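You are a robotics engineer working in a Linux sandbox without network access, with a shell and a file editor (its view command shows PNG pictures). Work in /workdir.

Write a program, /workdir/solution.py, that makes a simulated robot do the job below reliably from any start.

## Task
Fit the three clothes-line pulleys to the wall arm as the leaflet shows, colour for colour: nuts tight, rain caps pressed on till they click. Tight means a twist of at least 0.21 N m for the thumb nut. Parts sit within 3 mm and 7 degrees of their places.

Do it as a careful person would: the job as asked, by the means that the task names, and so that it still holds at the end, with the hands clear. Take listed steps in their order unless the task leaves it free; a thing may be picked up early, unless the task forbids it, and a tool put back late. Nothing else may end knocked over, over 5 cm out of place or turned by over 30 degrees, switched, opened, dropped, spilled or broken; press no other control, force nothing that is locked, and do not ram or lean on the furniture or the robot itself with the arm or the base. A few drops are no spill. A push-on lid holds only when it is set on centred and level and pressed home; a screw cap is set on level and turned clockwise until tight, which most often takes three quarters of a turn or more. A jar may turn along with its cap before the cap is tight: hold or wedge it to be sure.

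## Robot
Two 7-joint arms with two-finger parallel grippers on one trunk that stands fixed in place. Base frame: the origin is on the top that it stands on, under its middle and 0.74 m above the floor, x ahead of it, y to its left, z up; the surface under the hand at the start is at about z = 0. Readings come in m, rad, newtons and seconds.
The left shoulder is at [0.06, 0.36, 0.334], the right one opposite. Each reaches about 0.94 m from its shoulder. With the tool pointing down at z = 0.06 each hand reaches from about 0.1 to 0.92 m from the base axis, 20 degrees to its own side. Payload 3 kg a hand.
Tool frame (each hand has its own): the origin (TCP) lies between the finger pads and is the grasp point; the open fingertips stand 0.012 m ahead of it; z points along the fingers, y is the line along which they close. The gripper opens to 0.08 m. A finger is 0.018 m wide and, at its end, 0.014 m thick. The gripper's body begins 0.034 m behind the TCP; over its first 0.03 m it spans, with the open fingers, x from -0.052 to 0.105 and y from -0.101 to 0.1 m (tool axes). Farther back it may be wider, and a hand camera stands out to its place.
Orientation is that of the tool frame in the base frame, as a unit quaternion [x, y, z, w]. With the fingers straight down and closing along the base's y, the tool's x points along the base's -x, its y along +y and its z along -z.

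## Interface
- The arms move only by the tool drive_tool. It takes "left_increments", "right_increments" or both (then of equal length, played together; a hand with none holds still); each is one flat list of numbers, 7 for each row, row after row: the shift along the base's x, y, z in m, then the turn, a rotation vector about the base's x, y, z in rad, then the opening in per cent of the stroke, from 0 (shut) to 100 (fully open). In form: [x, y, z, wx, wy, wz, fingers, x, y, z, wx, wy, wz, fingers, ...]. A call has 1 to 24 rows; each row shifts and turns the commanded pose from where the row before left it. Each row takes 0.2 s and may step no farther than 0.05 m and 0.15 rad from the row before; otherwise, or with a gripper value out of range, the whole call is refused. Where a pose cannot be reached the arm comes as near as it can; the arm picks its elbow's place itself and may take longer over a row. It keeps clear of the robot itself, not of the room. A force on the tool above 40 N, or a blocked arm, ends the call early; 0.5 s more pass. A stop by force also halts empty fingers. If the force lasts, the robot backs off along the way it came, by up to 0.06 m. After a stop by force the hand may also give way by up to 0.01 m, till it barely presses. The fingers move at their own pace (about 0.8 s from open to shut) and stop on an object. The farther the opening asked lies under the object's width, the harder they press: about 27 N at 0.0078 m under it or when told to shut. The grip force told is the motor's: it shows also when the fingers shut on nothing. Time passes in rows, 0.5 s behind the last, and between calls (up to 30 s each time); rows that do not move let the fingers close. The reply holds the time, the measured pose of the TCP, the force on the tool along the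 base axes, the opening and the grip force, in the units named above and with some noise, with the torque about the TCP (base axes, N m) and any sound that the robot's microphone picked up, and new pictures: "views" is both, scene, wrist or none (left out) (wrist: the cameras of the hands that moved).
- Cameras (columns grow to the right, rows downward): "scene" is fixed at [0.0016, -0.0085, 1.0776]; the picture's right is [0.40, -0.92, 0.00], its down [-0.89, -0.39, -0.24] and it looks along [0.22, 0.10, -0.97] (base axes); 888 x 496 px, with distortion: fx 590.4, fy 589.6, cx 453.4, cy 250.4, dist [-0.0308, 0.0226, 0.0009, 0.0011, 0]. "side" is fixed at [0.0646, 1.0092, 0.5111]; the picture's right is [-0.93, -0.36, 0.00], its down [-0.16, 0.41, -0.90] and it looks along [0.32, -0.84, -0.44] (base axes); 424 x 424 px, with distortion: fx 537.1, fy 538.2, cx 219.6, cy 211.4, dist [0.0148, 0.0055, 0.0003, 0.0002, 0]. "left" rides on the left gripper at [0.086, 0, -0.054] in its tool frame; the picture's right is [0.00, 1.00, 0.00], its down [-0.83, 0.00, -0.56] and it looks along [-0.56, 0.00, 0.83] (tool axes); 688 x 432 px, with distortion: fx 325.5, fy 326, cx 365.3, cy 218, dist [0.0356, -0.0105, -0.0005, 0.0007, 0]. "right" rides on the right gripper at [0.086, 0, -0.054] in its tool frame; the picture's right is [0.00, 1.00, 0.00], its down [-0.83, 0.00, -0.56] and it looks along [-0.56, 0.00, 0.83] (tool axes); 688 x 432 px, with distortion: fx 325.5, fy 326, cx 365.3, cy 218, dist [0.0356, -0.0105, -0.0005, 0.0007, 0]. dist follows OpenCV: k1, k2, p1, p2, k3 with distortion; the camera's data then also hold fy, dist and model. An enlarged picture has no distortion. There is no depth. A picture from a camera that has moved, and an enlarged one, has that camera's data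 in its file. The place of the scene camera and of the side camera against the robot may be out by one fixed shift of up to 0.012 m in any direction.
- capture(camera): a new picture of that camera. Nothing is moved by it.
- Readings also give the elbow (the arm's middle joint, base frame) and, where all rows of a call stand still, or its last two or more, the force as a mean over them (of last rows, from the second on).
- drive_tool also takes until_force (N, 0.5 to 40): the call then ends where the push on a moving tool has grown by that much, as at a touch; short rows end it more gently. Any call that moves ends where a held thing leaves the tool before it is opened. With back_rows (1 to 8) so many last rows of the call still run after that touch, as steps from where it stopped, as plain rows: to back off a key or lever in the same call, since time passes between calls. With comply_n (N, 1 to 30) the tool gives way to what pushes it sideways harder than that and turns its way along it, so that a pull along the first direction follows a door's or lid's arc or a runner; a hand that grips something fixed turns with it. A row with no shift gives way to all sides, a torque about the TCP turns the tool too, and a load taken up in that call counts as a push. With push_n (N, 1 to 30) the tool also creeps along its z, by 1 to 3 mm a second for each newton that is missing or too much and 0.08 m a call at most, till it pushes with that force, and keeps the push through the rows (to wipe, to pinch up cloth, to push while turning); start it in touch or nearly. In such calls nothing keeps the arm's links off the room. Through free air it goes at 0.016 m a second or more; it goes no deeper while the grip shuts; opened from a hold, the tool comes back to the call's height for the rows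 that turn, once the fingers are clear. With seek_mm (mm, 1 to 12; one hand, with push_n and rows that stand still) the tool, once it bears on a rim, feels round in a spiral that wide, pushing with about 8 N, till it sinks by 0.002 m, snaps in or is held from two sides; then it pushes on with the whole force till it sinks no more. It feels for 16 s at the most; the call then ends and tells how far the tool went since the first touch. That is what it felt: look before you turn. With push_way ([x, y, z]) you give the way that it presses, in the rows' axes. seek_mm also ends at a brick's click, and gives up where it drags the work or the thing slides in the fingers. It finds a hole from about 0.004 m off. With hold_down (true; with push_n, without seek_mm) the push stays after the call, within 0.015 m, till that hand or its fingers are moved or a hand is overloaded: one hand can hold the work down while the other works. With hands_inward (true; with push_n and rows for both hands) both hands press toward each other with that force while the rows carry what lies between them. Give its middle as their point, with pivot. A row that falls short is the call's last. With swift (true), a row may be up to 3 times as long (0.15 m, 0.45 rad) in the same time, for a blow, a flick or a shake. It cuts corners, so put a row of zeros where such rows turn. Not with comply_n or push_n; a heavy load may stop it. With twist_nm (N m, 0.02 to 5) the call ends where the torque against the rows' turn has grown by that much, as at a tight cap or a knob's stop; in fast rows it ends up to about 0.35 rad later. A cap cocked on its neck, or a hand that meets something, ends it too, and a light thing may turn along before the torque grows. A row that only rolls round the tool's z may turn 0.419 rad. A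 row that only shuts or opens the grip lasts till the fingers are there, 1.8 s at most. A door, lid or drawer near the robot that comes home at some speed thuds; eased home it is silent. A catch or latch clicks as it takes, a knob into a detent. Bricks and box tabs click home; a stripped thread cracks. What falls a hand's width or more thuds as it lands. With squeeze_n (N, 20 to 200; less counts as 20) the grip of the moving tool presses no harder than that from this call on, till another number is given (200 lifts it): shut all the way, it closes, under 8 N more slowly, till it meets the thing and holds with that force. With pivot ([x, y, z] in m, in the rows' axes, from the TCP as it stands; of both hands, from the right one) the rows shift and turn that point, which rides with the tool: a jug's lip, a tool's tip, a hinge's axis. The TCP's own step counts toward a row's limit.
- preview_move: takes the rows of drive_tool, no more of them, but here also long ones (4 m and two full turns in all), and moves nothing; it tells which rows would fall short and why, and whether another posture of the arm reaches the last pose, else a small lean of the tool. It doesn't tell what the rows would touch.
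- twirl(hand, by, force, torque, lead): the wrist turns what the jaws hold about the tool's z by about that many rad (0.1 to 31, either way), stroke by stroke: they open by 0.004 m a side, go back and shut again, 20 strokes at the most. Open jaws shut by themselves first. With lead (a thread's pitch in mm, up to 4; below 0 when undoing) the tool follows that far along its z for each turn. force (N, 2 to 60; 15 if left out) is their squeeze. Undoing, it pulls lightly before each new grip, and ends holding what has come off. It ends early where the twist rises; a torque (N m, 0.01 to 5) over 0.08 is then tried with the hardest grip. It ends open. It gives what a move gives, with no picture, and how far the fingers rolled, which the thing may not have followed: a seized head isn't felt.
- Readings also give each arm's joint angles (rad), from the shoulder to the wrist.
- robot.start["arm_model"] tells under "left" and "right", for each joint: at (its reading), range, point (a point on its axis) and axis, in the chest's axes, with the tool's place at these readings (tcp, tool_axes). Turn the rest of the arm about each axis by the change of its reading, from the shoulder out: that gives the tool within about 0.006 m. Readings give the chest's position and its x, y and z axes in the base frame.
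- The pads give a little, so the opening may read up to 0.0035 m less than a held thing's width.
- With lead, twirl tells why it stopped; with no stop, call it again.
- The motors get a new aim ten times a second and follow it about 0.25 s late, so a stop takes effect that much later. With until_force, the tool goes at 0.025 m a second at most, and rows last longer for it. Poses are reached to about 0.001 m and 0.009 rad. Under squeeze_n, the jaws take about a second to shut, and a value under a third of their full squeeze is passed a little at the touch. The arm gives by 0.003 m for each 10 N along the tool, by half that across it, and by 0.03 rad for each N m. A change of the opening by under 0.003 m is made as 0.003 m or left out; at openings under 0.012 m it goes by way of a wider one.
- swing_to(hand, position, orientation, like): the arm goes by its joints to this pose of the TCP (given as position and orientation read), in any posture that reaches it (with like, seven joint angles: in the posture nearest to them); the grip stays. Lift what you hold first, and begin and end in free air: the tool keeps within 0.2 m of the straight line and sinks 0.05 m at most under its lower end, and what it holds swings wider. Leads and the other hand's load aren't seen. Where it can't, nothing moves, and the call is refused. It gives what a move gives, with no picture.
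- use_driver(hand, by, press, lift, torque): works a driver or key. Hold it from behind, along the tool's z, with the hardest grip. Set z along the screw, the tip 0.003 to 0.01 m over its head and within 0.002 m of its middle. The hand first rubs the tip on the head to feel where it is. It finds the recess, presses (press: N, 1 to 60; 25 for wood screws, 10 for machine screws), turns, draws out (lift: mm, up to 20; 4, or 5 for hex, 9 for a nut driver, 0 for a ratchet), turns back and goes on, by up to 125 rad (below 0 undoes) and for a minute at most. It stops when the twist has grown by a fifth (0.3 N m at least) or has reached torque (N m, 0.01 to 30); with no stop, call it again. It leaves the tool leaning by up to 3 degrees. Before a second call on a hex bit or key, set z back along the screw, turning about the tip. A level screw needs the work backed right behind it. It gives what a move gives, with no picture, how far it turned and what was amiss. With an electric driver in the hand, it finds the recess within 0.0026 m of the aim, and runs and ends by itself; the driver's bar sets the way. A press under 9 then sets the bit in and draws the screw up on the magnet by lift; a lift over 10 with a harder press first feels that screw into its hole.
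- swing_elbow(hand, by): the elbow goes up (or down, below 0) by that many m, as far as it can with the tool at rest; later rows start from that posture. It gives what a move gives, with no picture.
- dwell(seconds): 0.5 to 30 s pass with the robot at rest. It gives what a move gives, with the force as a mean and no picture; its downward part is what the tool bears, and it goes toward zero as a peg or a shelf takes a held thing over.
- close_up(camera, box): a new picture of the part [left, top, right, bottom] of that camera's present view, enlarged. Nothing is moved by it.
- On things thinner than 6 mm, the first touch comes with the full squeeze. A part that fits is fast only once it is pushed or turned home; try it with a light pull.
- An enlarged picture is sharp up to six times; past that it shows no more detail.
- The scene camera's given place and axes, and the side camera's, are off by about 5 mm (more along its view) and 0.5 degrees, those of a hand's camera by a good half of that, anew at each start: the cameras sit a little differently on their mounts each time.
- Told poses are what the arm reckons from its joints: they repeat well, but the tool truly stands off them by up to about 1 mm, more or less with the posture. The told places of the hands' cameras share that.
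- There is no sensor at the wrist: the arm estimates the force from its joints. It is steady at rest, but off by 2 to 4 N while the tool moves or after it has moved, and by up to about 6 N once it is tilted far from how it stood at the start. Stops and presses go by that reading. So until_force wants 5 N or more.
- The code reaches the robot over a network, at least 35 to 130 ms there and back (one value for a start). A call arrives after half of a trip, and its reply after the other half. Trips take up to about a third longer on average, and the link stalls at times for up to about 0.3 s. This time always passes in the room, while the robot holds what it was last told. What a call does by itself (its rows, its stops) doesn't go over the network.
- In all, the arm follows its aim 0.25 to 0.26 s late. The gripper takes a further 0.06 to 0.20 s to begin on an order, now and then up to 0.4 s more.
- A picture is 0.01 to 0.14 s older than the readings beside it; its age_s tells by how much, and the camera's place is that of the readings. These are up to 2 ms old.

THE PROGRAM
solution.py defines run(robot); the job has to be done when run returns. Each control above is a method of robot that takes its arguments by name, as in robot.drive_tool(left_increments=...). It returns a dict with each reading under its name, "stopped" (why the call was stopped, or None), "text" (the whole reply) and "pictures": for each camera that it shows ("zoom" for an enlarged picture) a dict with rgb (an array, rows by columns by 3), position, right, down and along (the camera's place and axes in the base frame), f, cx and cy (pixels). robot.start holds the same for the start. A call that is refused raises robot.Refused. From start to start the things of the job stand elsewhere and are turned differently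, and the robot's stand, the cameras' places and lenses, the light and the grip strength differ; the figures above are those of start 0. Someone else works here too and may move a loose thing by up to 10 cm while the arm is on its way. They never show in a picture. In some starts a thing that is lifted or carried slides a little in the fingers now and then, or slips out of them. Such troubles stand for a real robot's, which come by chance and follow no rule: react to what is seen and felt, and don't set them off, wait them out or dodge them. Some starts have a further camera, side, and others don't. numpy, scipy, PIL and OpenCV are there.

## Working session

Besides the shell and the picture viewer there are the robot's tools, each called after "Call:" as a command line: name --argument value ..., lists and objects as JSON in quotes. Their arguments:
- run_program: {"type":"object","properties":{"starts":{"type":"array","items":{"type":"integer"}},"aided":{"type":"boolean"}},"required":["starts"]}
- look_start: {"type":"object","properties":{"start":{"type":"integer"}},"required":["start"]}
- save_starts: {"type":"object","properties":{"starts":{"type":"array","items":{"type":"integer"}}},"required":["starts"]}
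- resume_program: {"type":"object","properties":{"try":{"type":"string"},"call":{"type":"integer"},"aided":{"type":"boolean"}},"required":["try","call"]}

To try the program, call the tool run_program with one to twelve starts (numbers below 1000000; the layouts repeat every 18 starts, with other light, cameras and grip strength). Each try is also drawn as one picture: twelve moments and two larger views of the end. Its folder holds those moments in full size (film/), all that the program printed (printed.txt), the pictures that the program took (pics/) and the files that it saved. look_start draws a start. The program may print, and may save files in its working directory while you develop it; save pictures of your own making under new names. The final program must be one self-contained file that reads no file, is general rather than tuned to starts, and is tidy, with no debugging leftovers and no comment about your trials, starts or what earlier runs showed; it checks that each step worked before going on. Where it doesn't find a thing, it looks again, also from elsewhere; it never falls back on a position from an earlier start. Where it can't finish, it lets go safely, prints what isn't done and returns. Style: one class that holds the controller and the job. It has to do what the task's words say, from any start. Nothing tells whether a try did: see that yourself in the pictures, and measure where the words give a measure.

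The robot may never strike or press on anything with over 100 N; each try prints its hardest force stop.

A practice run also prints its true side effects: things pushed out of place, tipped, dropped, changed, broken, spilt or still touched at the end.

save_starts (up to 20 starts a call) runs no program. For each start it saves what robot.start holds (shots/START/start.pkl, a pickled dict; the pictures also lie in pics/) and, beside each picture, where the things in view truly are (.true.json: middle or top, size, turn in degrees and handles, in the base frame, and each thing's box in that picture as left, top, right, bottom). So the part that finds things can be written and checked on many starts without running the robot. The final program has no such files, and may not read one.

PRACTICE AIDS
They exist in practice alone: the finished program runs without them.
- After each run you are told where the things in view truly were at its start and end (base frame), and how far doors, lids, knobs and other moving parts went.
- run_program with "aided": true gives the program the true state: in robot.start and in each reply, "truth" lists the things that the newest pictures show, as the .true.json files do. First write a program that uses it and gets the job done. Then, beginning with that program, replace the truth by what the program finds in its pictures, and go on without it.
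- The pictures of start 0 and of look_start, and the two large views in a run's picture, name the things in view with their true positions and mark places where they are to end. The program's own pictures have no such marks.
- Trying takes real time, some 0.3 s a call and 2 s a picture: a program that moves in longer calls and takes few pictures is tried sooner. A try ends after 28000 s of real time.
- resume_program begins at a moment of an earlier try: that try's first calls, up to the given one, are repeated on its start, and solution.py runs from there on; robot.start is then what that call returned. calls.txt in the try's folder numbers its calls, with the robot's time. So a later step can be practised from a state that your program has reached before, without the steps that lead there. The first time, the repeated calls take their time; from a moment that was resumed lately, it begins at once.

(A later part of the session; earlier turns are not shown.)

Call:
resume_program --try "049_start20000" --call 212

```text
start 20000: the program ran to its end; ended at 598 s after 102 calls; force stops 0; side effects: none; picture: runs/051_start20000/film.png
truly, at the start (base frame, m): wall arm middle [0.342, 0.167, 0.034], turned -89.0 degrees; axle bush middle [0.251, 0.429, 0.016], turned -93.0 degrees; green pulley middle [0.44, 0.507, 0.013], turned -93.0 degrees; line guard middle [0.225, -0.101, 0.02], turned 5.0 degrees; axle bush middle [0.343, 0.425, 0.016], turned -93.0 degrees; red pulley middle [0.256, 0.516, 0.013], turned -93.0 degrees; line guard middle [0.324, -0.092, 0.02], turned 5.0 degrees; axle bush middle [0.435, 0.42, 0.016], turned -93.0 degrees; blue pulley middle [0.348, 0.512, 0.013], turned -93.0 degrees; line guard middle [0.423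, -0.084, 0.02], turned 5.0 degrees; thumb nut middle [0.238, -0.16, 0.011], turned -85.0 degrees; rain cap middle [0.243, -0.214, 0.013], turned -85.0 degrees; thumb nut middle [0.329, -0.152, 0.011], turned -85.0 degrees; rain cap middle [0.334, -0.206, 0.013], turned -85.0 degrees; thumb nut middle [0.421, -0.144, 0.011], turned -85.0 degrees; rain cap middle [0.426, -0.198, 0.013], turned -85.0 degrees
truly, at the end (base frame, m): wall arm middle [0.342, 0.167, 0.034], turned -89.0 degrees; axle bush middle [0.345, 0.042, 0.026], turned 135.0 degrees; green pulley middle [0.341, 0.243, 0.027], turned -157.0 degrees; line guard middle [0.34, 0.242, 0.025], turned -88.0 degrees; red pulley middle [0.343, 0.142, 0.027], turned -175.0 degrees; line guard middle [0.343, 0.143, 0.025], turned 91.0 degrees; blue pulley middle [0.346, 0.042, 0.028], turned 165.0 degrees; line guard middle [0.346, 0.042, 0.025], turned 91.0 degrees; thumb nut middle [0.238, -0.16, 0.011], turned -85.0 degrees; rain cap middle [0.243, -0.214, 0.013], turned -85.0 degrees; thumb nut middle [0.329, -0.152, 0.011], turned -85.0 degrees; rain cap middle [0.334, -0.206, 0.013], turned -85.0 degrees; thumb nut middle [0.421, -0.144, 0.011], turned -85.0 degrees; rain cap middle [0.426, -0.198, 0.013], turned -85.0 degrees; yellow spares tray middle [0.329, -0.144, 0.007], turned -85.0 degrees; pulley leaflet middle [0.622, 0.226, 0.133], turned -90.0 degrees
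```

```bash
cd /workdir; grep -v "^   #\|locate\|measure_held" runs/051_start20000/log.txt | cut -c1-220 | head -90
```

```text
> fit_parts (8) [1/0]
> choose (line guard, (1, 2)) [1/0]
< choose plan(right line guard None stud None polar [ 45. 376.  38. -40.  -0.])
> pick (plan(right line guard None stud None polar [ 45. 376.  38. -40.  -0.])) [2/1]
> set_down (right) [17/1]
> let_go (right) [38/2]
> scan (left, 0.4300, 0.0221) [43/2]
  loose [('nut', '', 238, -161, 0, ''), ('cap', '', 244, -215, 0, ''), ('guard', '', 414, -98, 90, ''), ('nut', '', 422, -145, 0, ''), ('nut', '', 331, -153, 0, ''), ('cap', '', 336, -207, 0, ''), ('cap', '', 427, -198, 
> choose (line guard, (1, 2)) [71/10]
< choose plan(left line guard None stud 1 polar [-42. 501.  30. -18.  -0.])
> pick (plan(left line guard None stud 1 polar [-42. 501.  30. -18.  -0.])) [77/10]
> put (left, 1) [92/10]
> line_up (left, 1) [92/10]
< line_up [343.  143.   30.5  -1.1 179.9  -1. ]
> thread_on (left, line guard, [343.  143.   30.5  -1.1 179.9  -1. ]) [104/11]
< thread_on True
> let_go (left) [129/11]
> make_fast (line guard, 1) [135/11]
> see_on_stud (left, line guard, 1) [135/11]
< see_on_stud [-0.6  0.4  8.9  0.4  0.2 -0.5]
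< make_fast True
> fit_parts (9) [138/12]
> choose (line guard, (2)) [138/12]
< choose plan(right line guard None stud None polar [ 37. 444.  30.  56.  50.])
> pick (plan(right line guard None stud None polar [ 37. 444.  30.  56.  50.])) [145/12]
> set_down (right) [161/12]
> let_go (right) [200/15]
> scan (left, 0.2300, 0.1622) [205/15]
  loose [('nut', '', 238, -161, 0, ''), ('cap', '', 244, -215, 0, ''), ('nut', '', 422, -145, 0, ''), ('nut', '', 331, -153, 0, ''), ('cap', '', 336, -207, 0, ''), ('cap', '', 427, -198, 0, ''), ('guard', '', 256, 179, 9
> choose (line guard, (2)) [236/25]
< choose plan(left line guard None stud None polar [-42. 269.  26.  72.  20.])
> pick (plan(left line guard None stud None polar [-42. 269.  26.  72.  20.])) [246/26]
> set_down (left) [257/26]
> let_go (left) [299/27]
> scan (left, 0.3900, 0.4822) [303/27]
  loose [('nut', '', 238, -161, 0, ''), ('cap', '', 244, -215, 0, ''), ('nut', '', 422, -145, 0, ''), ('nut', '', 331, -153, 0, ''), ('cap', '', 336, -207, 0, ''), ('cap', '', 427, -198, 0, ''), ('guard', '', 390, 461, 9
> choose (line guard, (2)) [322/35]
< choose plan(left line guard None stud None polar [  16.  343.   25. -106.   45.])
> pick (plan(left line guard None stud None polar [  16.  343.   25. -106.   45.])) [329/36]
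> set_down (left) [344/36]
> let_go (left) [374/37]
> scan (left, 0.3900, 0.4822) [379/37]
  loose [('nut', '', 238, -161, 0, ''), ('cap', '', 244, -215, 0, ''), ('nut', '', 422, -145, 0, ''), ('nut', '', 331, -153, 0, ''), ('cap', '', 336, -207, 0, ''), ('cap', '', 427, -198, 0, ''), ('guard', '', 391, 479, 0
> choose (line guard, (2)) [400/48]
< choose plan(left line guard None stud 2 polar [ 20. 351.  34.  70.  -0.])
> pick (plan(left line guard None stud 2 polar [ 20. 351.  34.  70.  -0.])) [408/49]
> put (left, 2) [420/49]
> line_up (left, 2) [420/49]
< line_up [ 345.1   42.4   30.2    1.5 -179.9    0.2]
> thread_on (left, line guard, [ 345.1   42.4   30.2    1.5 -179.9    0.2]) [430/50]
< thread_on True
> let_go (left) [450/50]
> make_fast (line guard, 2) [456/50]
> see_on_stud (left, line guard, 2) [456/50]
< see_on_stud [ 0.6  0.7  8.9  0.6  0.3 -0.1]
< make_fast True
```

```bash
cd /workdir; awk '/fit_parts \(9\)/,0' runs/051_start20000/log.txt | cut -c1-200 | sed 's/  loose.*guard/ loose guard/' | head -75
```

```text
> fit_parts (9) [138/12]
> choose (line guard, (2)) [138/12]
   #35 t450 l n16 d[ 59.2 403.9 215. ] w0.49 g100  -> [402.2 547.5 329.6] F [-1.1, -2.1, -1.4] Tz -0.03 gap 79.7 0.0  
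   #36 preview every row is in reach
< choose plan(right line guard None stud None polar [ 37. 444.  30.  56.  50.])
> pick (plan(right line guard None stud None polar [ 37. 444.  30.  56.  50.])) [145/12]
   #37 t456 r n22 d[  10.8  455.9 -259.9] w2.14 g100  -> [412.8 -90.7  70.4] F [-2.8, 0.3, -1.8] Tz 0.2 gap 80.0 0.0  
   #38 close_up [236, 230, 488, 388] P9 
     locate pick [ 411.3 -120.    14.7    4.1 -124.6 -126.1] share 0.55 L9
   #39 t457 r n2 d[ -3.7   0.8 -15. ] w0.00 g100  -> [409.3 -90.4  55.4] F [-2.8, -0.1, -1.0] Tz 0.24 gap 80.0 0.0  
   #40 t459 r n8 d[  0.   0. -25.] w0.00 g100 {'until_force': 8} -> [409.  -90.1  30.8] F [-2.6, 1.3, -2.1] Tz 0.32 gap 80.0 0.0  
   #41 t460 r n2 d[0. 0. 0.] w0.00 g0 {'squeeze_n': 30} -> [409.  -90.1  30.7] F [-2.8, 1.4, -2.1] Tz 0.32 gap 69.6 29.6  
> set_down (right) [161/12]
   #42 preview right hand would fall short: row 20, 21 (row 20: the arm would meet the other arm; short by 0.006 m and 0.017 rad; no clear posture reaches the last pose from here; it does with the too
   #43 preview right hand would fall short: row 20, 21 (row 20: the arm would meet the robot's body; short by 0.007 m and 0.035 rad; no clear posture reaches the last pose from here; it does with the 
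   #44 preview right hand would fall short: row 19, 20 (row 19: the arm would meet the other arm; short by 0.007 m and 0.035 rad; no clear posture reaches the last pose from here; it does with the too
   #45 preview right hand would fall short: row 19, 20 (row 19: the arm would meet the other arm; short by 0.004 m and 0.017 rad; no clear posture reaches the last pose from here; it does with the too
   #46 preview every row is in reach
   #47 t469 r n23 d[-179.4  252.5   29. ] w-1.11 g0  -> [230.  162.1  59.6] F [0.3, 0.9, -2.6] Tz -0.06 gap 69.6 29.8  
   #48 t473 r n17 d[  0.   0. -31.] w0.00 g0 {'until_force': 6} -> [229.4 162.   33.5] F [0.1, 1.3, -0.5] Tz 0.09 gap 69.6 29.4 stopped in row 16 (right hand): the force on the tool changed by as much
> let_go (right) [200/15]
   #49 t474 r n2 d[0. 0. 0.] w0.00 g99  -> [229.4 162.   33.4] F [0.1, 1.1, -1.3] Tz 0.1 gap 79.5 0.0  
   #50 t476 r n6 d[ 0.   0.  81.5] w0.00 g99  -> [229.7 162.4 115.1] F [-0.4, 2.6, 0.1] Tz -0.12 gap 79.5 0.2  
> scan (left, 0.2300, 0.1622) [205/15]
   #51 t481 r n24 d[ 239.9 -603.7  177.9] w-0.85 g99  -> [ 469.1 -441.9  292.6] F [-1.2, 1.9, 1.4] Tz 0.08 gap 79.5 0.0  
   #52 t483 r n6 d[ -67.  -105.3   37.1] w-0.18 g99  -> [ 402.1 -546.9  330.3] F [-1.1, 1.1, 0.9] Tz 0.1 gap 79.5 0.0  
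   #53 t487 l n16 d[-131.2 -384.8  -27.9] w-0.50 g100  -> [270.8 163.  301.1] F [-2.1, -3.0, 1.5] Tz -0.19 gap 79.7 0.0  
   #54 close_up [209, 54, 518, 247] P10 
   #55 close_up [210, 180, 517, 372] P11 
  loose [('nut', '', 238, -161, 0, ''), ('cap', '', 244, -215, 0, ''), ('nut', '', 422, -145, 0, ''), ('nut', '', 331, -153, 0, ''), ('cap', '', 336, -207, 0, ''), ('cap', '', 427, -198, 0, ''), ('gua
> choose (line guard, (2)) [236/25]
   #56 preview every row is in reach
< choose plan(left line guard None stud None polar [-42. 269.  26.  72.  20.])
> pick (plan(left line guard None stud None polar [-42. 269.  26.  72.  20.])) [246/26]
   #57 t500 l n9 d[ -10.4   19.1 -236.2] w0.53 g100  -> [260.7 181.4  64.9] F [-1.7, -2.9, -0.8] Tz -0.02 gap 79.7 0.1  
   #58 close_up [223, 161, 515, 344] P12 
     locate pick [236.4 166.6  10.7  52.1  90.4  91.1] share 0.73 L12
   #59 t501 l n2 d[  0.2  -0.5 -15. ] w-0.00 g100  -> [261.1 181.5  50.3] F [-2.7, -2.8, -1.0] Tz 0.05 gap 79.7 0.0  
   #60 t503 l n8 d[  0.   0. -25.] w0.00 g100 {'until_force': 8} -> [261.  181.5  25.6] F [-2.3, -2.4, -0.1] Tz 0.02 gap 79.7 0.1  
   #61 t504 l n2 d[0. 0. 0.] w0.00 g0 {'squeeze_n': 30} -> [261.  181.5  25.6] F [-2.4, -2.4, 0.2] Tz 0.04 gap 69.8 29.4  
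> set_down (left) [257/26]
   #62 preview every row is in reach
   #63 t511 l n24 d[116.9 154.2 289.1] w-1.26 g0  -> [378.1 335.1 314.2] F [-1.2, -1.6, -1.5] Tz -0.06 gap 69.8 29.3  
   #64 t516 l n20 d[  12.2  147.2 -251.2] w-0.84 g0  -> [390.5 482.9  63.1] F [0.2, -4.6, -0.6] Tz -0.05 gap 69.8 29.5  
   #65 t519 l n17 d[  0.   0. -31.] w0.00 g0 {'until_force': 6} -> [390.2 482.9  39. ] F [-2.1, -3.1, 1.1] Tz 0.16 gap 69.8 29.2 stopped in row 15 (left hand): the force on the tool changed by as much
> let_go (left) [299/27]
   #66 t520 l n2 d[0. 0. 0.] w0.00 g100  -> [389.7 482.5  38.9] F [-1.6, -3.6, 0.3] Tz 0.06 gap 79.7 0.1  
   #67 t522 l n5 d[ 0.  0. 76.] w0.00 g100  -> [390.  482.7 114.3] F [-0.5, -2.3, -2.3] Tz -0.27 gap 79.7 0.0  
> scan (left, 0.3900, 0.4822) [303/27]
   #68 t526 l n18 d[ 40.9  -0.7 187.1] w1.57 g100  -> [431.4 481.3 301.9] F [-1.6, -2.0, 0.4] Tz -0.29 gap 79.7 0.0  
   #69 close_up [211, 52, 520, 246] P13 
   #70 close_up [212, 179, 518, 371] P14 
  loose [('nut', '', 238, -161, 0, ''), ('cap', '', 244, -215, 0, ''), ('nut', '', 422, -145, 0, ''), ('nut', '', 331, -153, 0, ''), ('cap', '', 336, -207, 0, ''), ('cap', '', 427, -198, 0, ''), ('gua
> choose (line guard, (2)) [322/35]
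   #71 preview every row is in reach
< choose plan(left line guard None stud None polar [  16.  343.   25. -106.   45.])
> pick (plan(left line guard None stud None polar [  16.  343.   25. -106.   45.])) [329/36]
   #72 t538 l n17 d[ -41.4  -28.1 -236.8] w-1.57 g100  -> [389.6 453.7  65.1] F [-2.4, -1.1, 1.2] Tz -0.1 gap 79.7 0.0  
   #73 close_up [234, 218, 501, 385] P15 
     locate pick [389.7 483.3  15.7  90.    0.1   0.1] share 0.80 L15
   #74 t540 l n2 d[  0.   -0.3 -15. ] w-0.00 g100  -> [389.6 453.5  49.9] F [-0.6, -0.2, 1.2] Tz 0.13 gap 79.7 0.1  
   #75 t542 l n8 d[  0.   0. -25.] w0.00 g100 {'until_force': 8} -> [389.5 453.7  25.1] F [-0.9, 0.8, 2.1] Tz 0.18 gap 79.7 0.0  
   #76 t543 l n2 d[0. 0. 0.] w0.00 g0 {'squeeze_n': 30} -> [389.5 453.7  25.1] F [-0.7, 0.9, 1.9] Tz 0.17 gap 69.8 29.6  
> set_down (left) [344/36]
   #77 preview every row is in reach
   #78 t550 l n20 d[ 0.3 28.4 35.6] w-0.00 g0  -> [389.4 482.1  60.4] F [0.4, -2.0, -1.4] Tz -0.01 gap 69.8 29.9  
   #79 t553 l n17 d[  0.   0. -31.] w0.00 g0 {'until_force': 6} -> [390.  482.3  35.6] F [0.3, -2.1, 0.7] Tz -0.1 gap 69.8 29.8 stopped in row 16 (left hand): the force on the tool changed by as much 
> let_go (left) [374/37]
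   #80 t554 l n2 d[0. 0. 0.] w0.00 g100  -> [390.  482.3  35.5] F [0.5, -1.9, -0.1] Tz -0.08 gap 79.7 0.1  
   #81 t556 l n5 d[ 0.   0.  79.4] w0.00 g100  -> [389.8 481.3 114.6] F [0.5, -1.8, -1.2] Tz -0.33 gap 79.7 0.1  
> scan (left, 0.3900, 0.4822) [379/37]
   #82 t560 l n18 d[ 41.1  -0.1 187.1] w1.57 g100  -> [431.1 481.3 302.2] F [-3.1, -3.0, -2.3] Tz -0.25 gap 79.7 0.0  
   #83 close_up [210, 52, 519, 246] P16 
   #84 close_up [212, 178, 518, 370] P17 
  loose [('nut', '', 238, -161, 0, ''), ('cap', '', 244, -215, 0, ''), ('nut', '', 422, -145, 0, ''), ('nut', '', 331, -153, 0, ''), ('cap', '', 336, -207, 0, ''), ('cap', '', 427, -198, 0, ''), ('gua
```

```bash
cd /workdir; cat src/a_core.py; dev/build.sh final; awk 'length>130{print FILENAME": "FNR": "length}' solution.py | wc -l;  awk 'length>120' solution.py | wc -l; python3 -m pyflakes solution.py 2>&1 | head
```

```text
import functools
import itertools
from types import SimpleNamespace as Bag

import cv2
import numpy as np
from scipy.spatial import cKDTree
from scipy.spatial.transform import Rotation

MM = 0.001
UP = np.array([0.0, 0.0, 1.0])


# ---------------------------------------------------------------- geometry

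def unit(v):
    return v / (np.linalg.norm(v, axis=-1, keepdims=True) + 1e-12)


def wrap(angle, period=2 * np.pi):
    return (angle + period / 2) % period - period / 2


def spin(axis, angle):
    """Rotation matrices about the x (0), y (1) or z (2) axis; angle may be an array."""
    angle = np.asarray(angle, float)
    i, j = (axis + 1) % 3, (axis + 2) % 3
    m = np.zeros(angle.shape + (3, 3))
    m[..., axis, axis] = 1
    m[..., i, i] = m[..., j, j] = np.cos(angle)
    m[..., j, i] = np.sin(angle)
    m[..., i, j] = -np.sin(angle)
    return m


def frame(position=(0, 0, 0), axes=np.eye(3)):
    pose = np.eye(4)
    pose[:3, :3], pose[:3, 3] = axes, position
    return pose


def flat(x, y, z=0.0, yaw=0.0):
    return frame((x, y, z), spin(2, yaw))


def about(point, axes):
    """The motion that turns round a point."""
    return frame(point - axes @ point, axes)


def invert(pose):
    return frame(-pose[:3, :3].T @ pose[:3, 3], pose[:3, :3].T)


def carry(pose, points):
    return np.asarray(points) @ pose[:3, :3].T + pose[:3, 3]


def shifted(pose, by):
    return frame(pose[:3, 3] + by, pose[:3, :3])


def levelled(pose, z=0.0):
    return flat(pose[0, 3], pose[1, 3], z, yaw_of(pose))


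def rotvec(axes):
    return Rotation.from_matrix(axes).as_rotvec()


def turned(vector):
    return Rotation.from_rotvec(vector).as_matrix()


def yaw_of(pose):
    return np.arctan2(pose[1, 0], pose[0, 0])


def tilt_of(pose):
    return np.arccos(np.clip(pose[2, 2], -1, 1))


def apart(a, b, length, angle):
    """Whether two poses differ by more than a length or an angle."""
    return np.linalg.norm(a[:3, 3] - b[:3, 3]) > length or np.linalg.norm(rotvec(a[:3, :3] @ b[:3, :3].T)) > angle


def straight(start, goal, step, turn=0.1):
    """Poses on the straight way from start to goal."""
    way, twist = goal[:3, 3] - start[:3, 3], rotvec(goal[:3, :3] @ start[:3, :3].T)
    count = int(max(np.linalg.norm(way) / step, np.linalg.norm(twist) / turn)) + 1
    return [frame(start[:3, 3] + t * way, turned(t * twist) @ start[:3, :3]) for t in np.arange(1, count + 1) / count]


# ---------------------------------------------------------------- shapes

def make_shape(rings=(), lines=(), walls=(), boxes=(), step=1.5):
    """A model, given in mm: circles (x, radius, z) and lines (a, b[, step]) that show as
    edges, and the upright cylinders (x, radius, z0, z1) and boxes (low, high) it is made of."""
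    points, tangents = [np.zeros((0, 3))], [np.zeros((0, 3))]
    for x, radius, z in rings:
        a = np.linspace(0, 2 * np.pi, int(np.clip(2 * np.pi * radius / step, 14, 64)), endpoint=False)
        points.append(np.c_[x + radius * np.cos(a), radius * np.sin(a), z + 0 * a])
        tangents.append(np.c_[-np.sin(a), np.cos(a), 0 * a])
    for a, b, *own in lines:
        a, b = np.array(a, float), np.array(b, float)
        length = np.linalg.norm(b - a)
        count = max(2, int(length / (own[0] if own else step)))
        inset = min(1.5 / length, 0.35)
        points.append(a + np.linspace(inset, 1 - inset, count)[:, None] * (b - a))
        tangents.append(np.tile(unit(b - a), (count, 1)))
    return Bag(points=np.vstack(points) * MM, tangents=np.vstack(tangents),
               walls=np.reshape(walls, (-1, 4)) * MM, boxes=np.reshape(boxes, (-1, 2, 3)) * MM, play=0.06 * MM)


def rectangle(x0, x1, y0, y1, z, step=1.5):
    corners = [(x0, y0, z), (x1, y0, z), (x1, y1, z), (x0, y1, z)]
    return [(corners[i - 1], corners[i], step) for i in range(4)]


def join(pieces):
    """One shape made of upright (shape, x, z) pieces that sit with a little play."""
    return Bag(points=np.vstack([s.points + (x, 0, z) for s, x, z in pieces]),
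               tangents=np.vstack([s.tangents for s, _, _ in pieces]),
               walls=np.vstack([s.walls + (x, 0, z, z) for s, x, z in pieces]),
               boxes=np.vstack([s.boxes + (x, 0, z) for s, x, z in pieces]), play=0.2 * MM)


def outline(shape, eye):
    """Points and directions of the edges and silhouettes that a shape shows to an eye in its own frame."""
    points, tangents = [shape.points], [shape.tangents]
    for x, radius, z0, z1 in shape.walls:
        away = np.array([eye[0] - x, eye[1]])
        reach = np.linalg.norm(away)
        if z1 - z0 < 6 * MM or reach < 2.5 * radius:
            continue
        z = np.arange(z0 + 1.5 * MM, z1 - 1.4 * MM, max(1.5 * MM, (z1 - z0) / 14))
        for side in (-1, 1):
            a = np.arctan2(away[1], away[0]) + side * np.arccos(radius / reach)
            points.append(np.c_[0 * z + x + radius * np.cos(a), 0 * z + radius * np.sin(a), z])
            tangents.append(np.tile(UP, (len(z), 1)))
    points, tangents = np.vstack(points), np.vstack(tangents)
    keep = ~blocked(shape, points, eye, -0.15 * MM)
    return points[keep], tangents[keep]


def distance(shape, points):
    """Signed distance from points in a shape's frame to its body."""
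    best = np.full(points.shape[:-1], 1.0)
    outside = [np.stack([np.hypot(points[..., 0] - x, points[..., 1]) - radius,
                         np.abs(points[..., 2] - (z0 + z1) / 2) - (z1 - z0) / 2], -1)
               for x, radius, z0, z1 in shape.walls]
    outside += [np.abs(points - (low + high) / 2) - (high - low) / 2 for low, high in shape.boxes]
    for d in outside:
        best = np.minimum(best, np.linalg.norm(np.maximum(d, 0), axis=-1) + np.minimum(d.max(-1), 0))
    return best


def skin(shape, step=5 * MM):
    """Points all over a shape's surface."""
    def spread(low, high):
        return np.linspace(low, high, int((high - low) / step) + 2)

    points = [np.stack(np.meshgrid(*map(spread, low, high)), -1).reshape(-1, 3) for low, high in shape.boxes]
    for x, radius, z0, z1 in shape.walls:
        for r, z in itertools.product(spread(0, radius), spread(z0, z1)):
            points.append(spin(2, spread(0, 2 * np.pi * r) / max(r, 1e-6)) @ (r, 0, z) + (x, 0, 0))
    points = np.vstack(points)
    return points[distance(shape, points) > -1e-5]


def blocked(shape, points, eye, grow):
    """Which points (in a shape's frame) the shape, grown by that much, hides from the eye."""
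    way = eye - points
    way = np.where(np.abs(way) < 1e-9, 1e-9, way)
    hit = np.zeros(len(points), bool)
    for low, high in shape.boxes:
        a, b = (low - grow - points) / way, (high + grow - points) / way
        hit |= np.maximum(np.minimum(a, b).max(1), 0) < np.minimum(np.maximum(a, b).min(1), 1)
    for x, radius, z0, z1 in shape.walls:
        p = points[:, :2] - (x, 0)
        square = (way[:, :2] ** 2).sum(1)
        middle = -(p * way[:, :2]).sum(1) / square
        half = np.sqrt(np.maximum(middle ** 2 - ((p ** 2).sum(1) - (radius + grow) ** 2) / square, 0))
        a, b = (z0 - grow - points[:, 2]) / way[:, 2], (z1 + grow - points[:, 2]) / way[:, 2]
        hit |= (np.max([np.minimum(a, b), middle - half, 0 * a], 0)
                < np.min([np.maximum(a, b), middle + half, 0 * a + 1], 0))
    return hit


FINGER_EDGES = [((6.2, 0.5, 12.2), (9.2, 9.6, 9.8)), ((8.4, 14.35, 10.3), (8.7, 14.4, -5.3)),
                ((8.95, 8.15, -5.25), (-8.9, 8.1, -5.35)), ((-8.8, 0.3, -4.9), (-8.95, 8.5, -5.05)),
                ((-9.15, 0.13, -4.95), (-9.05, 0.04, 1.45)), ((8.75, 0.2, -4.95), (9.0, 8.3, -5.15)),
                ((9.0, 15.55, -5.55), (9.75, 21.25, -15.2)), ((8.85, 8.0, -5.45), (10.2, 16.9, -20.9)),
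                ((-9.15, 8.15, -5.65), (-9.7, 12.4, -13.1))]
FINGER_BOXES = [((-9, -0.5, -5.5), (9, 14.5, 12)), ((-10, 8, -13), (10, 20, -5)),
                ((-10.5, 12, -22), (10.5, 25, -13)), ((-10.5, 13, -34), (10.5, 27, -22))]


@functools.lru_cache(None)
def finger_shapes(gap):
    """The fingers at an opening: their edges as the hand's camera sees them, and their bodies."""
    def both(pairs):
        return [[(x, side * (y + gap / MM / 2), z) for x, y, z in pair] for pair in pairs for side in (-1, 1)]
    return make_shape(lines=both(FINGER_EDGES), step=1.0), make_shape(boxes=np.sort(both(FINGER_BOXES), 1))


# ---------------------------------------------------------------- pictures

def make_view(picture):
    """An undistorted picture with its camera. Its screens are the (shape, pose) pairs that hide things in it."""
    u, _, vt = np.linalg.svd(np.array([picture["right"], picture["down"], picture["along"]]).T)
    lens = np.array([[picture["f"], 0, picture["cx"]], [0, picture.get("fy", picture["f"]), picture["cy"]], [0, 0, 1]])
    rgb = np.ascontiguousarray(picture["rgb"])
    if "dist" in picture:
        maps = cv2.initUndistortRectifyMap(lens, np.array(picture["dist"]), None, lens, rgb.shape[1::-1], cv2.CV_32FC1)
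        rgb = cv2.remap(rgb, *maps, cv2.INTER_CUBIC, borderMode=cv2.BORDER_REPLICATE)
    return Bag(rgb=rgb, tone=cv2.GaussianBlur(np.sqrt(rgb.astype(np.float32) + 8) * 16, (0, 0), 0.7),
               pose=frame(picture["position"], u @ vt), lens=lens, screens=[], fields={})


def project(view, points):
    rays = (np.asarray(points) - view.pose[:3, 3]) @ view.pose[:3, :3] @ view.lens.T
    return rays[..., :2] / np.maximum(rays[..., 2:], 1e-3)


def pixels_per_metre(view, points):
    return view.lens[0, 0] / np.linalg.norm(points - view.pose[:3, 3], axis=-1)


def sample(image, pixels):
    pixels = np.asarray(pixels, np.float32)
    return cv2.remap(image, pixels[..., 0], pixels[..., 1], cv2.INTER_LINEAR, borderMode=cv2.BORDER_REPLICATE)


def in_sight(view, points, others=()):
    pixels = project(view, points)
    seen = np.all((pixels > 3) & (pixels < np.array(view.rgb.shape[1::-1]) - 4), 1)
    for shape, pose in [*view.screens, *others]:
        back = invert(pose)
        seen &= ~blocked(shape, carry(back, points), carry(back, view.pose[:3, 3]), 0.6 * MM)
    return seen


def visible_outline(view, shape, pose, others=()):
    points, tangents = outline(shape, carry(invert(pose), view.pose[:3, 3]))
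    keep = in_sight(view, carry(pose, points), others)
    return points[keep], tangents[keep]


def find_edges(view, points, tangents, reach):
    """Looks across each model edge, up to reach (m) away, for an edge in the picture that runs
    the same way. Gives its pixel, the normal, the pixels to a metre there and its strength."""
    pixels = project(view, points)
    along = unit(project(view, points + tangents * 1e-4) - pixels)
    normals = along[:, ::-1] * (-1, 1)
    scale = pixels_per_metre(view, points)
    width = max(1.5, reach * np.median(scale))
    offsets = np.arange(-np.ceil(width) - 1, np.ceil(width) + 1.1, 0.5)
    spread = max(1.0, 0.5 * MM * np.median(scale))
    lanes = [sample(view.tone, (pixels + k * spread * along)[:, None] + offsets[:, None] * normals[:, None])
             for k in (-1, -0.5, 0, 0.5, 1)]
    profile = np.mean(lanes, 0)
    slope = np.linalg.norm(profile[:, 2:] - profile[:, :-2], axis=2)
    aside = np.linalg.norm(lanes[-1] - lanes[0], axis=2)[:, 2:-2] / (2 * spread)
    offsets, middle = offsets[2:-2], slope[:, 1:-1]
    peaks = (middle >= slope[:, 2:]) & (middle > slope[:, :-2]) & (aside < 0.6 * middle)
    merit = peaks * np.sqrt(middle) * np.exp(-0.5 * (offsets / width) ** 2)
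    rows, best = np.arange(len(points)), merit.argmax(1)
    a, b, c = (slope[rows, best + k] for k in range(3))
    offset = offsets[best] + np.clip(0.25 * (a - c) / np.minimum(a - 2 * b + c, -1e-6), -0.5, 0.5)
    return pixels + offset[:, None] * normals, normals, scale, b * (merit.max(1) > 0)


def fit(shape, pose, views, freedom, reaches, others=()):
    """Moves a shape from pose till its edges lie on those in the views. freedom is how far it may
    be off, along and about its own axes. Gives the pose and the share of its edges that were found,
    taken in the direction where it is least."""
    change, freedom = np.zeros(6), np.array(freedom, float)

    def at(change):
        return pose @ frame(change[:3], turned(change[3:]))

    for reach in reaches:
        marks = []
        for view in views:
            now = at(change)
            points, tangents = visible_outline(view, shape, now, others)
            if len(points):
                marks.append((view, points, *find_edges(view, carry(now, points), tangents @ now[:3, :3].T, reach)))
        if sum(len(mark[1]) for mark in marks) < 12:
            return pose, 0.0
        scale = np.concatenate([mark[4] for mark in marks])
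        strength = np.concatenate([mark[5] for mark in marks])
        noise = np.hypot(0.25, shape.play * scale)

        def misses(change):
            now = at(change)
            return np.concatenate([((project(view, carry(now, points)) - found) * normals).sum(1)
                                   for view, points, found, normals, _, _ in marks])

        miss = misses(change)
        slopes = np.array([(misses(change + step) - miss) / 1e-5 for step in np.eye(6) * 1e-5]).T
        step = np.zeros(6)
        for share_of_reach in (0.6, 0.4, 0.25, 0.15, 0.1):
            width = np.maximum(share_of_reach * reach * scale, 1.5 * noise)
            weight = np.clip(strength / 6 - 0.3, 0, 1) / (1 + ((miss + slopes @ step) / width) ** 2) ** 2 / width ** 2
            step = -np.linalg.solve(slopes.T @ (slopes * weight[:, None]) + np.diag(freedom ** -2),
                                    slopes.T @ (weight * miss) + change / freedom ** 2)
        change = change + step
    met = (np.abs(miss + slopes @ step) < 2.5 * noise) & (strength > 2.5)
    facing = (np.vstack([mark[3] for mark in marks]) @ spin(2, np.arange(6) * np.pi / 6)[:, 0, :2].T) ** 2
    return at(change), (met @ facing / (facing.sum(0) + 0.5)).min()


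def edge_field(view, blur):
    """Twice the direction of each pixel's edge as a vector: near 1 long at a clear edge, else short."""
    if blur not in view.fields:
        gx, gy = (cv2.Sobel(view.tone, cv2.CV_32F, dx, 1 - dx, scale=0.125) for dx in (1, 0))
        xx, yy, xy = (gx * gx).sum(2), (gy * gy).sum(2), (gx * gy).sum(2)
        size = np.sqrt(xx + yy)
        crest = np.clip((size - cv2.GaussianBlur(size, (0, 0), 2.0)) / (0.25 * size + 0.7), 0, 1)
        field = np.dstack([xx - yy, 2 * xy]) * (crest / (xx + yy + 6.0))[..., None]
        view.fields[blur] = cv2.GaussianBlur(field, (0, 0), blur) * np.float32(max(1.0, blur))
    return view.fields[blur]


def lattice(half, step):
    axes = [np.arange(-int(h / step), int(h / step) + 1) * step for h in half]
    return np.stack(np.meshgrid(*axes, indexing="ij"), -1).reshape(-1, len(half))


def match(view, field, points, tangents, shifts):
    """How well edges of the picture run along the model's, for each shift of the model."""
    t = unit(project(view, points + tangents * 1e-4) - project(view, points))
    wanted = np.float32([t[:, 1] ** 2 - t[:, 0] ** 2, -2 * t[:, 0] * t[:, 1]])
    into = view.pose[:3, :3] @ view.lens.T
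    rays, moves = np.float32((points - view.pose[:3, 3]) @ into).T, np.float32(shifts @ into).T[..., None]
    scores = []
    for i in range(0, len(shifts), 2000):
        u, v, depth = (moves[k, i:i + 2000] + rays[k] for k in range(3))
        depth = np.maximum(depth, np.float32(1e-3))
        found = cv2.remap(field, u / depth, v / depth, cv2.INTER_LINEAR)
        scores.append(np.maximum(found[..., 0] * wanted[0] + found[..., 1] * wanted[1], 0).mean(1))
    return np.concatenate(scores)


def search(shape, poses, view, half, step, others=(), keep=4):
    """Tries the poses at shifts of up to half along the base axes, and gives the best few
    that lie apart."""
    shifts = lattice(half, step)
    field = edge_field(view, max(0.7, round(0.45 * step * pixels_per_metre(view, poses[0][:3, 3]), 1)))
    places, scores, turns = [], [], []
    for pose in poses:
        eye = carry(invert(pose), view.pose[:3, 3])
        points, tangents = visible_outline(view, shape, pose, others) if max(half) < 0.03 else outline(shape, eye)
        if len(points) < 10:
            continue
        order = np.argsort(np.arange(len(points)) * 0.618034 % 1)
        points, tangents, tried = carry(pose, points[order]), tangents[order] @ pose[:3, :3].T, shifts
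        if len(shifts) > 1500:
            tried = shifts[np.argpartition(-match(view, field, points[:28], tangents[:28], shifts), 700)[:700]]
        scores.append(match(view, field, points[:130], tangents[:130], tried))
        places.append(tried + pose[:3, 3])
        turns += [pose[:3, :3]] * len(tried)
    if not turns:
        return []
    places, scores, best = np.vstack(places), np.concatenate(scores), []
    for _ in range(keep):
        i = scores.argmax()
        if scores[i] > 0:
            best.append(frame(places[i], turns[i]))
            scores[np.linalg.norm(places - places[i], axis=1) < max(2.1 * step, max(half) / 20)] = 0
    return best


def candidates(shape, poses, views, half, step, freedom, others=(), keep=4):
    """A coarse search in the first view, then a fine fit in all. Gives (pose, share) pairs, the best first."""
    reaches = [r for r in (5 * MM, 3 * MM, 2 * MM) if r < 1.6 * step] + [1.2 * MM, 0.7 * MM, 0.4 * MM, 0.3 * MM]
    found = [fit(shape, start, views, freedom, reaches, others) for start in search(shape, poses, views[0], half, step, others, keep)]
    if step > 2.5 * MM:
        found = [max(rough, locate(shape, [rough[0]], views, (1.5 * step, 1.5 * step, 0), MM, freedom, others, 2), key=share_of)
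                 for rough in found]
    return sorted(found + [(poses[0], 0.0)], key=share_of, reverse=True)


def locate(*args, **options):
    return candidates(*args, **options)[0]


def share_of(found):
    return found[1]
1414 solution.py
14
36
python3.13: No module named pyflakes
```

```bash
cd /workdir; awk 'length>120{print FILENAME":"FNR": "$0}' src/*.py; python3 - <<'E'
import ast,collections,re
s=open('/workdir/solution.py').read();t=ast.parse(s)
words=collections.Counter(re.findall(r'[A-Za-z_]\w*',s))
for n in ast.walk(t):
    if isinstance(n,(ast.FunctionDef,ast.ClassDef)) and words[n.name]<2: print('unused def',n.name)
    if isinstance(n,ast.Name) and isinstance(n.ctx,ast.Store) and words[n.id]<2: print('unused name',n.id)
    if isinstance(n,ast.FunctionDef):
        st={x.id for x in ast.walk(n) if isinstance(x,ast.Name) and isinstance(x.ctx,ast.Store)}|{a.arg for a in n.args.args}
        ld={x.id for x in ast.walk(n) if isinstance(x,ast.Name) and isinstance(x.ctx,ast.Load)}
        if st-ld-{'_','self'}: print(n.name,st-ld-{'_'})
E
```

```text
src/a_core.py:380:     found = [fit(shape, start, views, freedom, reaches, others) for start in search(shape, poses, views[0], half, step, others, keep)]
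src/a_core.py:382:         found = [max(rough, locate(shape, [rough[0]], views, (1.5 * step, 1.5 * step, 0), MM, freedom, others, 2), key=share_of)
src/b_models.py:11:     lines=[edge for x in STUDS for s in (-33.5, 33.5) for edge in rectangle(x + s - 2.25, x + s + 2.25, -7.65, 7.65, 14, 2)]
src/b_models.py:32:     boxes=[((-35, -12, 29), (35, 12, 32))] + [((x - 1.5, -w, z), (x + 1.5, w, 32)) for x in (-33.5, 33.5) for w, z in ((12, 5.5), (7, 0))])
src/b_models.py:34: NUT = make_shape(rings=[(0, 5, 14)], lines=[((*a, z), (*b, z), 2) for a, b in zip(NUT_CORNERS, NUT_CORNERS[1:]) for z in (4, 14)],
src/b_models.py:105:     panel = cv2.GaussianBlur(sample(view.rgb, project(view, carry(leaflet, PLAN_PANEL))).astype(np.float32), (0, 0), 1) + 1
src/c_arms.py:54:         ways += [(37 - 20 * swing + 300 * higher, grip(pad, side * np.pi / 2, lean, higher), kind.width) for higher in (0, 5 * MM, 0.01)]
src/c_arms.py:81:     count = int(max(np.linalg.norm([d[0] * max(a[1], b[1]), d[1], d[2]]) / 0.035, np.hypot(d[0] + d[3], d[4]) / 0.12)) + 1
src/c_arms.py:89:     body, fingers = (carry(invert(pose), cloud[near]) for near in ((away < 0.34) & (cloud[:, 2] > lowest - 0.03), away < 0.09))
src/d_job.py:47:                 self.tool[hand] = frame(reply[hand + "_position"], Rotation.from_quat(reply[hand + "_orientation"]).as_matrix())
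src/d_job.py:116:             up, down = (straight(p, q, 0.025) if abs(p[2, 3] - q[2, 3]) > MM else [] for p, q in ((start, a), (b, goal)))
src/d_job.py:139:             self.note(self.robot.swing_to(hand=hand, position=pose[:3, 3].tolist(), like=list(self.robot.start[hand + "_joint angles"]),
src/d_job.py:162:         points = [TRUNK] + [carry(part.pose, part.kind.skin) for part in self.loose] + [carry(tray, TRAY_SKIN) for tray in self.trays]
src/d_job.py:167:             points += [carry(self.on_stud(stud, kind.seat), kind.skin) for stud, stack in enumerate(self.stacks) for kind in stack]
src/d_job.py:189:         self.tool[hand] = frame(self.tool[hand][:3, 3], (view.pose @ invert(CAMERA))[:3, :3])  # its axes are the finer reading
src/d_job.py:201:         poses = [hand_pose(above[:3, 3], yaw_of(above) + turn, lean) for turn in (np.pi / 2, -np.pi / 2) for lean in (0.17, 0.45)]
src/d_job.py:209:         self.trays = [tray for tray in self.trays if np.linalg.norm(tray[:2, 3] - pose[:2, 3]) > 0.18] + [levelled(pose)]
src/d_job.py:218:                 pose, share = locate(self.assembly(), poses, [self.look(hand)], (0.2, 0.27, 0), 4 * MM, ROOM_FREEDOM, keep=6)
src/d_job.py:259:             arm, arm_share = locate(self.assembly(), arms, views, (0.012, 0.012, 3 * MM), 1.5 * MM, [3 * MM] * 3 + [0.01] * 3, screens)
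src/d_job.py:280:         arm, _ = fit(WALL_ARM, arm, views, [0.7 * MM, 0.7 * MM, 0.3 * MM, 1e-4, 1e-4, 0.005], (0.7 * MM, 0.4 * MM, 0.3 * MM), screens)
src/d_job.py:290:         self.loose = [part for part in self.loose if not (inside(part.pose, 0.035) and in_sight(view, part.pose[None, :3, 3])[0])]
src/d_job.py:297:                     share -= 0.1 * rest.upset + 0.15 * sum(rest is taken and not apart(place, at, 8 * MM, 1) for taken, at in self.mistakes)
src/d_job.py:307:         taken = [(part.kind.shape, part.pose) for part in self.loose] + [(self.assembly(), self.arm), (POSTS, np.eye(4))]
src/d_job.py:319:             corners = [(*(middle + np.multiply(half, signs)), 0.0) for signs in itertools.product((-0.9, 0.9), repeat=2)]
src/d_job.py:385:         near = [part for part in self.loose if any(tree.query(carry(part.pose, part.kind.skin))[0].min() < 0.024 for tree in wanted)]
src/d_job.py:393:         view = self.look(hand, np.vstack([carry(part.pose, kind.skin) + shift for shift in lattice((0.012, 0.012, 0), 0.012)]))
src/d_job.py:395:         pose, share = locate(rest.shape, poses, [view], (0.012, 0.012, 0), MM, rest.freedom, [(self.assembly(), self.arm)])
src/d_job.py:435:         place = flat(x, y, self.floor_at((x, y, 0)), np.arctan2(pose[0, 2], -pose[1, 2]) if rest.on_side else yaw_of(pose))
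src/d_job.py:444:         awkward = 0.02 / np.clip(free, 1e-6, 0.1) + 2 * np.abs(np.linalg.norm(spots - SHOULDER[hand][:2], axis=1) - 0.45)
src/d_job.py:449:             poses = [hand_pose((*spot, self.floor_at((*spot, 0)) - low), yaw, lean) for spot in spots for yaw in np.arange(12) * np.pi / 6]
src/d_job.py:495:             close = self.look(hand, np.vstack([carry(self.tool[hand] @ part.held, kind.skin), carry(self.on_stud(stud, 0), ends)]))
src/d_job.py:503:             base = frame(place[:3, 3], spin(2, turn) @ turned(np.cross(pose[:3, 2], UP)) @ pose[:3, :3]) @ invert(part.held)
src/d_job.py:556:         cocked = [np.eye(4)] + [about(hole, turned(way @ (0.22, 0, 0))) for way in spin(2, np.pi / 4 * np.array([0, 4, 1, 2, 3, 5, 6, 7]))]
src/d_job.py:558:             poses = [self.on_stud(stud, kind.seat + span, arm) @ flat(0, 0, 0, yaw) @ tilt for yaw in kind.rests[0].yaws for tilt in tilts]
src/d_job.py:631:         usable = np.array([joint_room(hand, at(yaw, 0)) > 0.12 and clearance(at(yaw, 0), loose, cloud) > 2 * MM for yaw in yaws])
src/d_job.py:761:                 print("Stud %d still lacks:" % (stud + 1), ", ".join(kind.name for kind in STEPS[len(stack):]) or "nothing")
unused def __init__
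calibrate {'body'}
```

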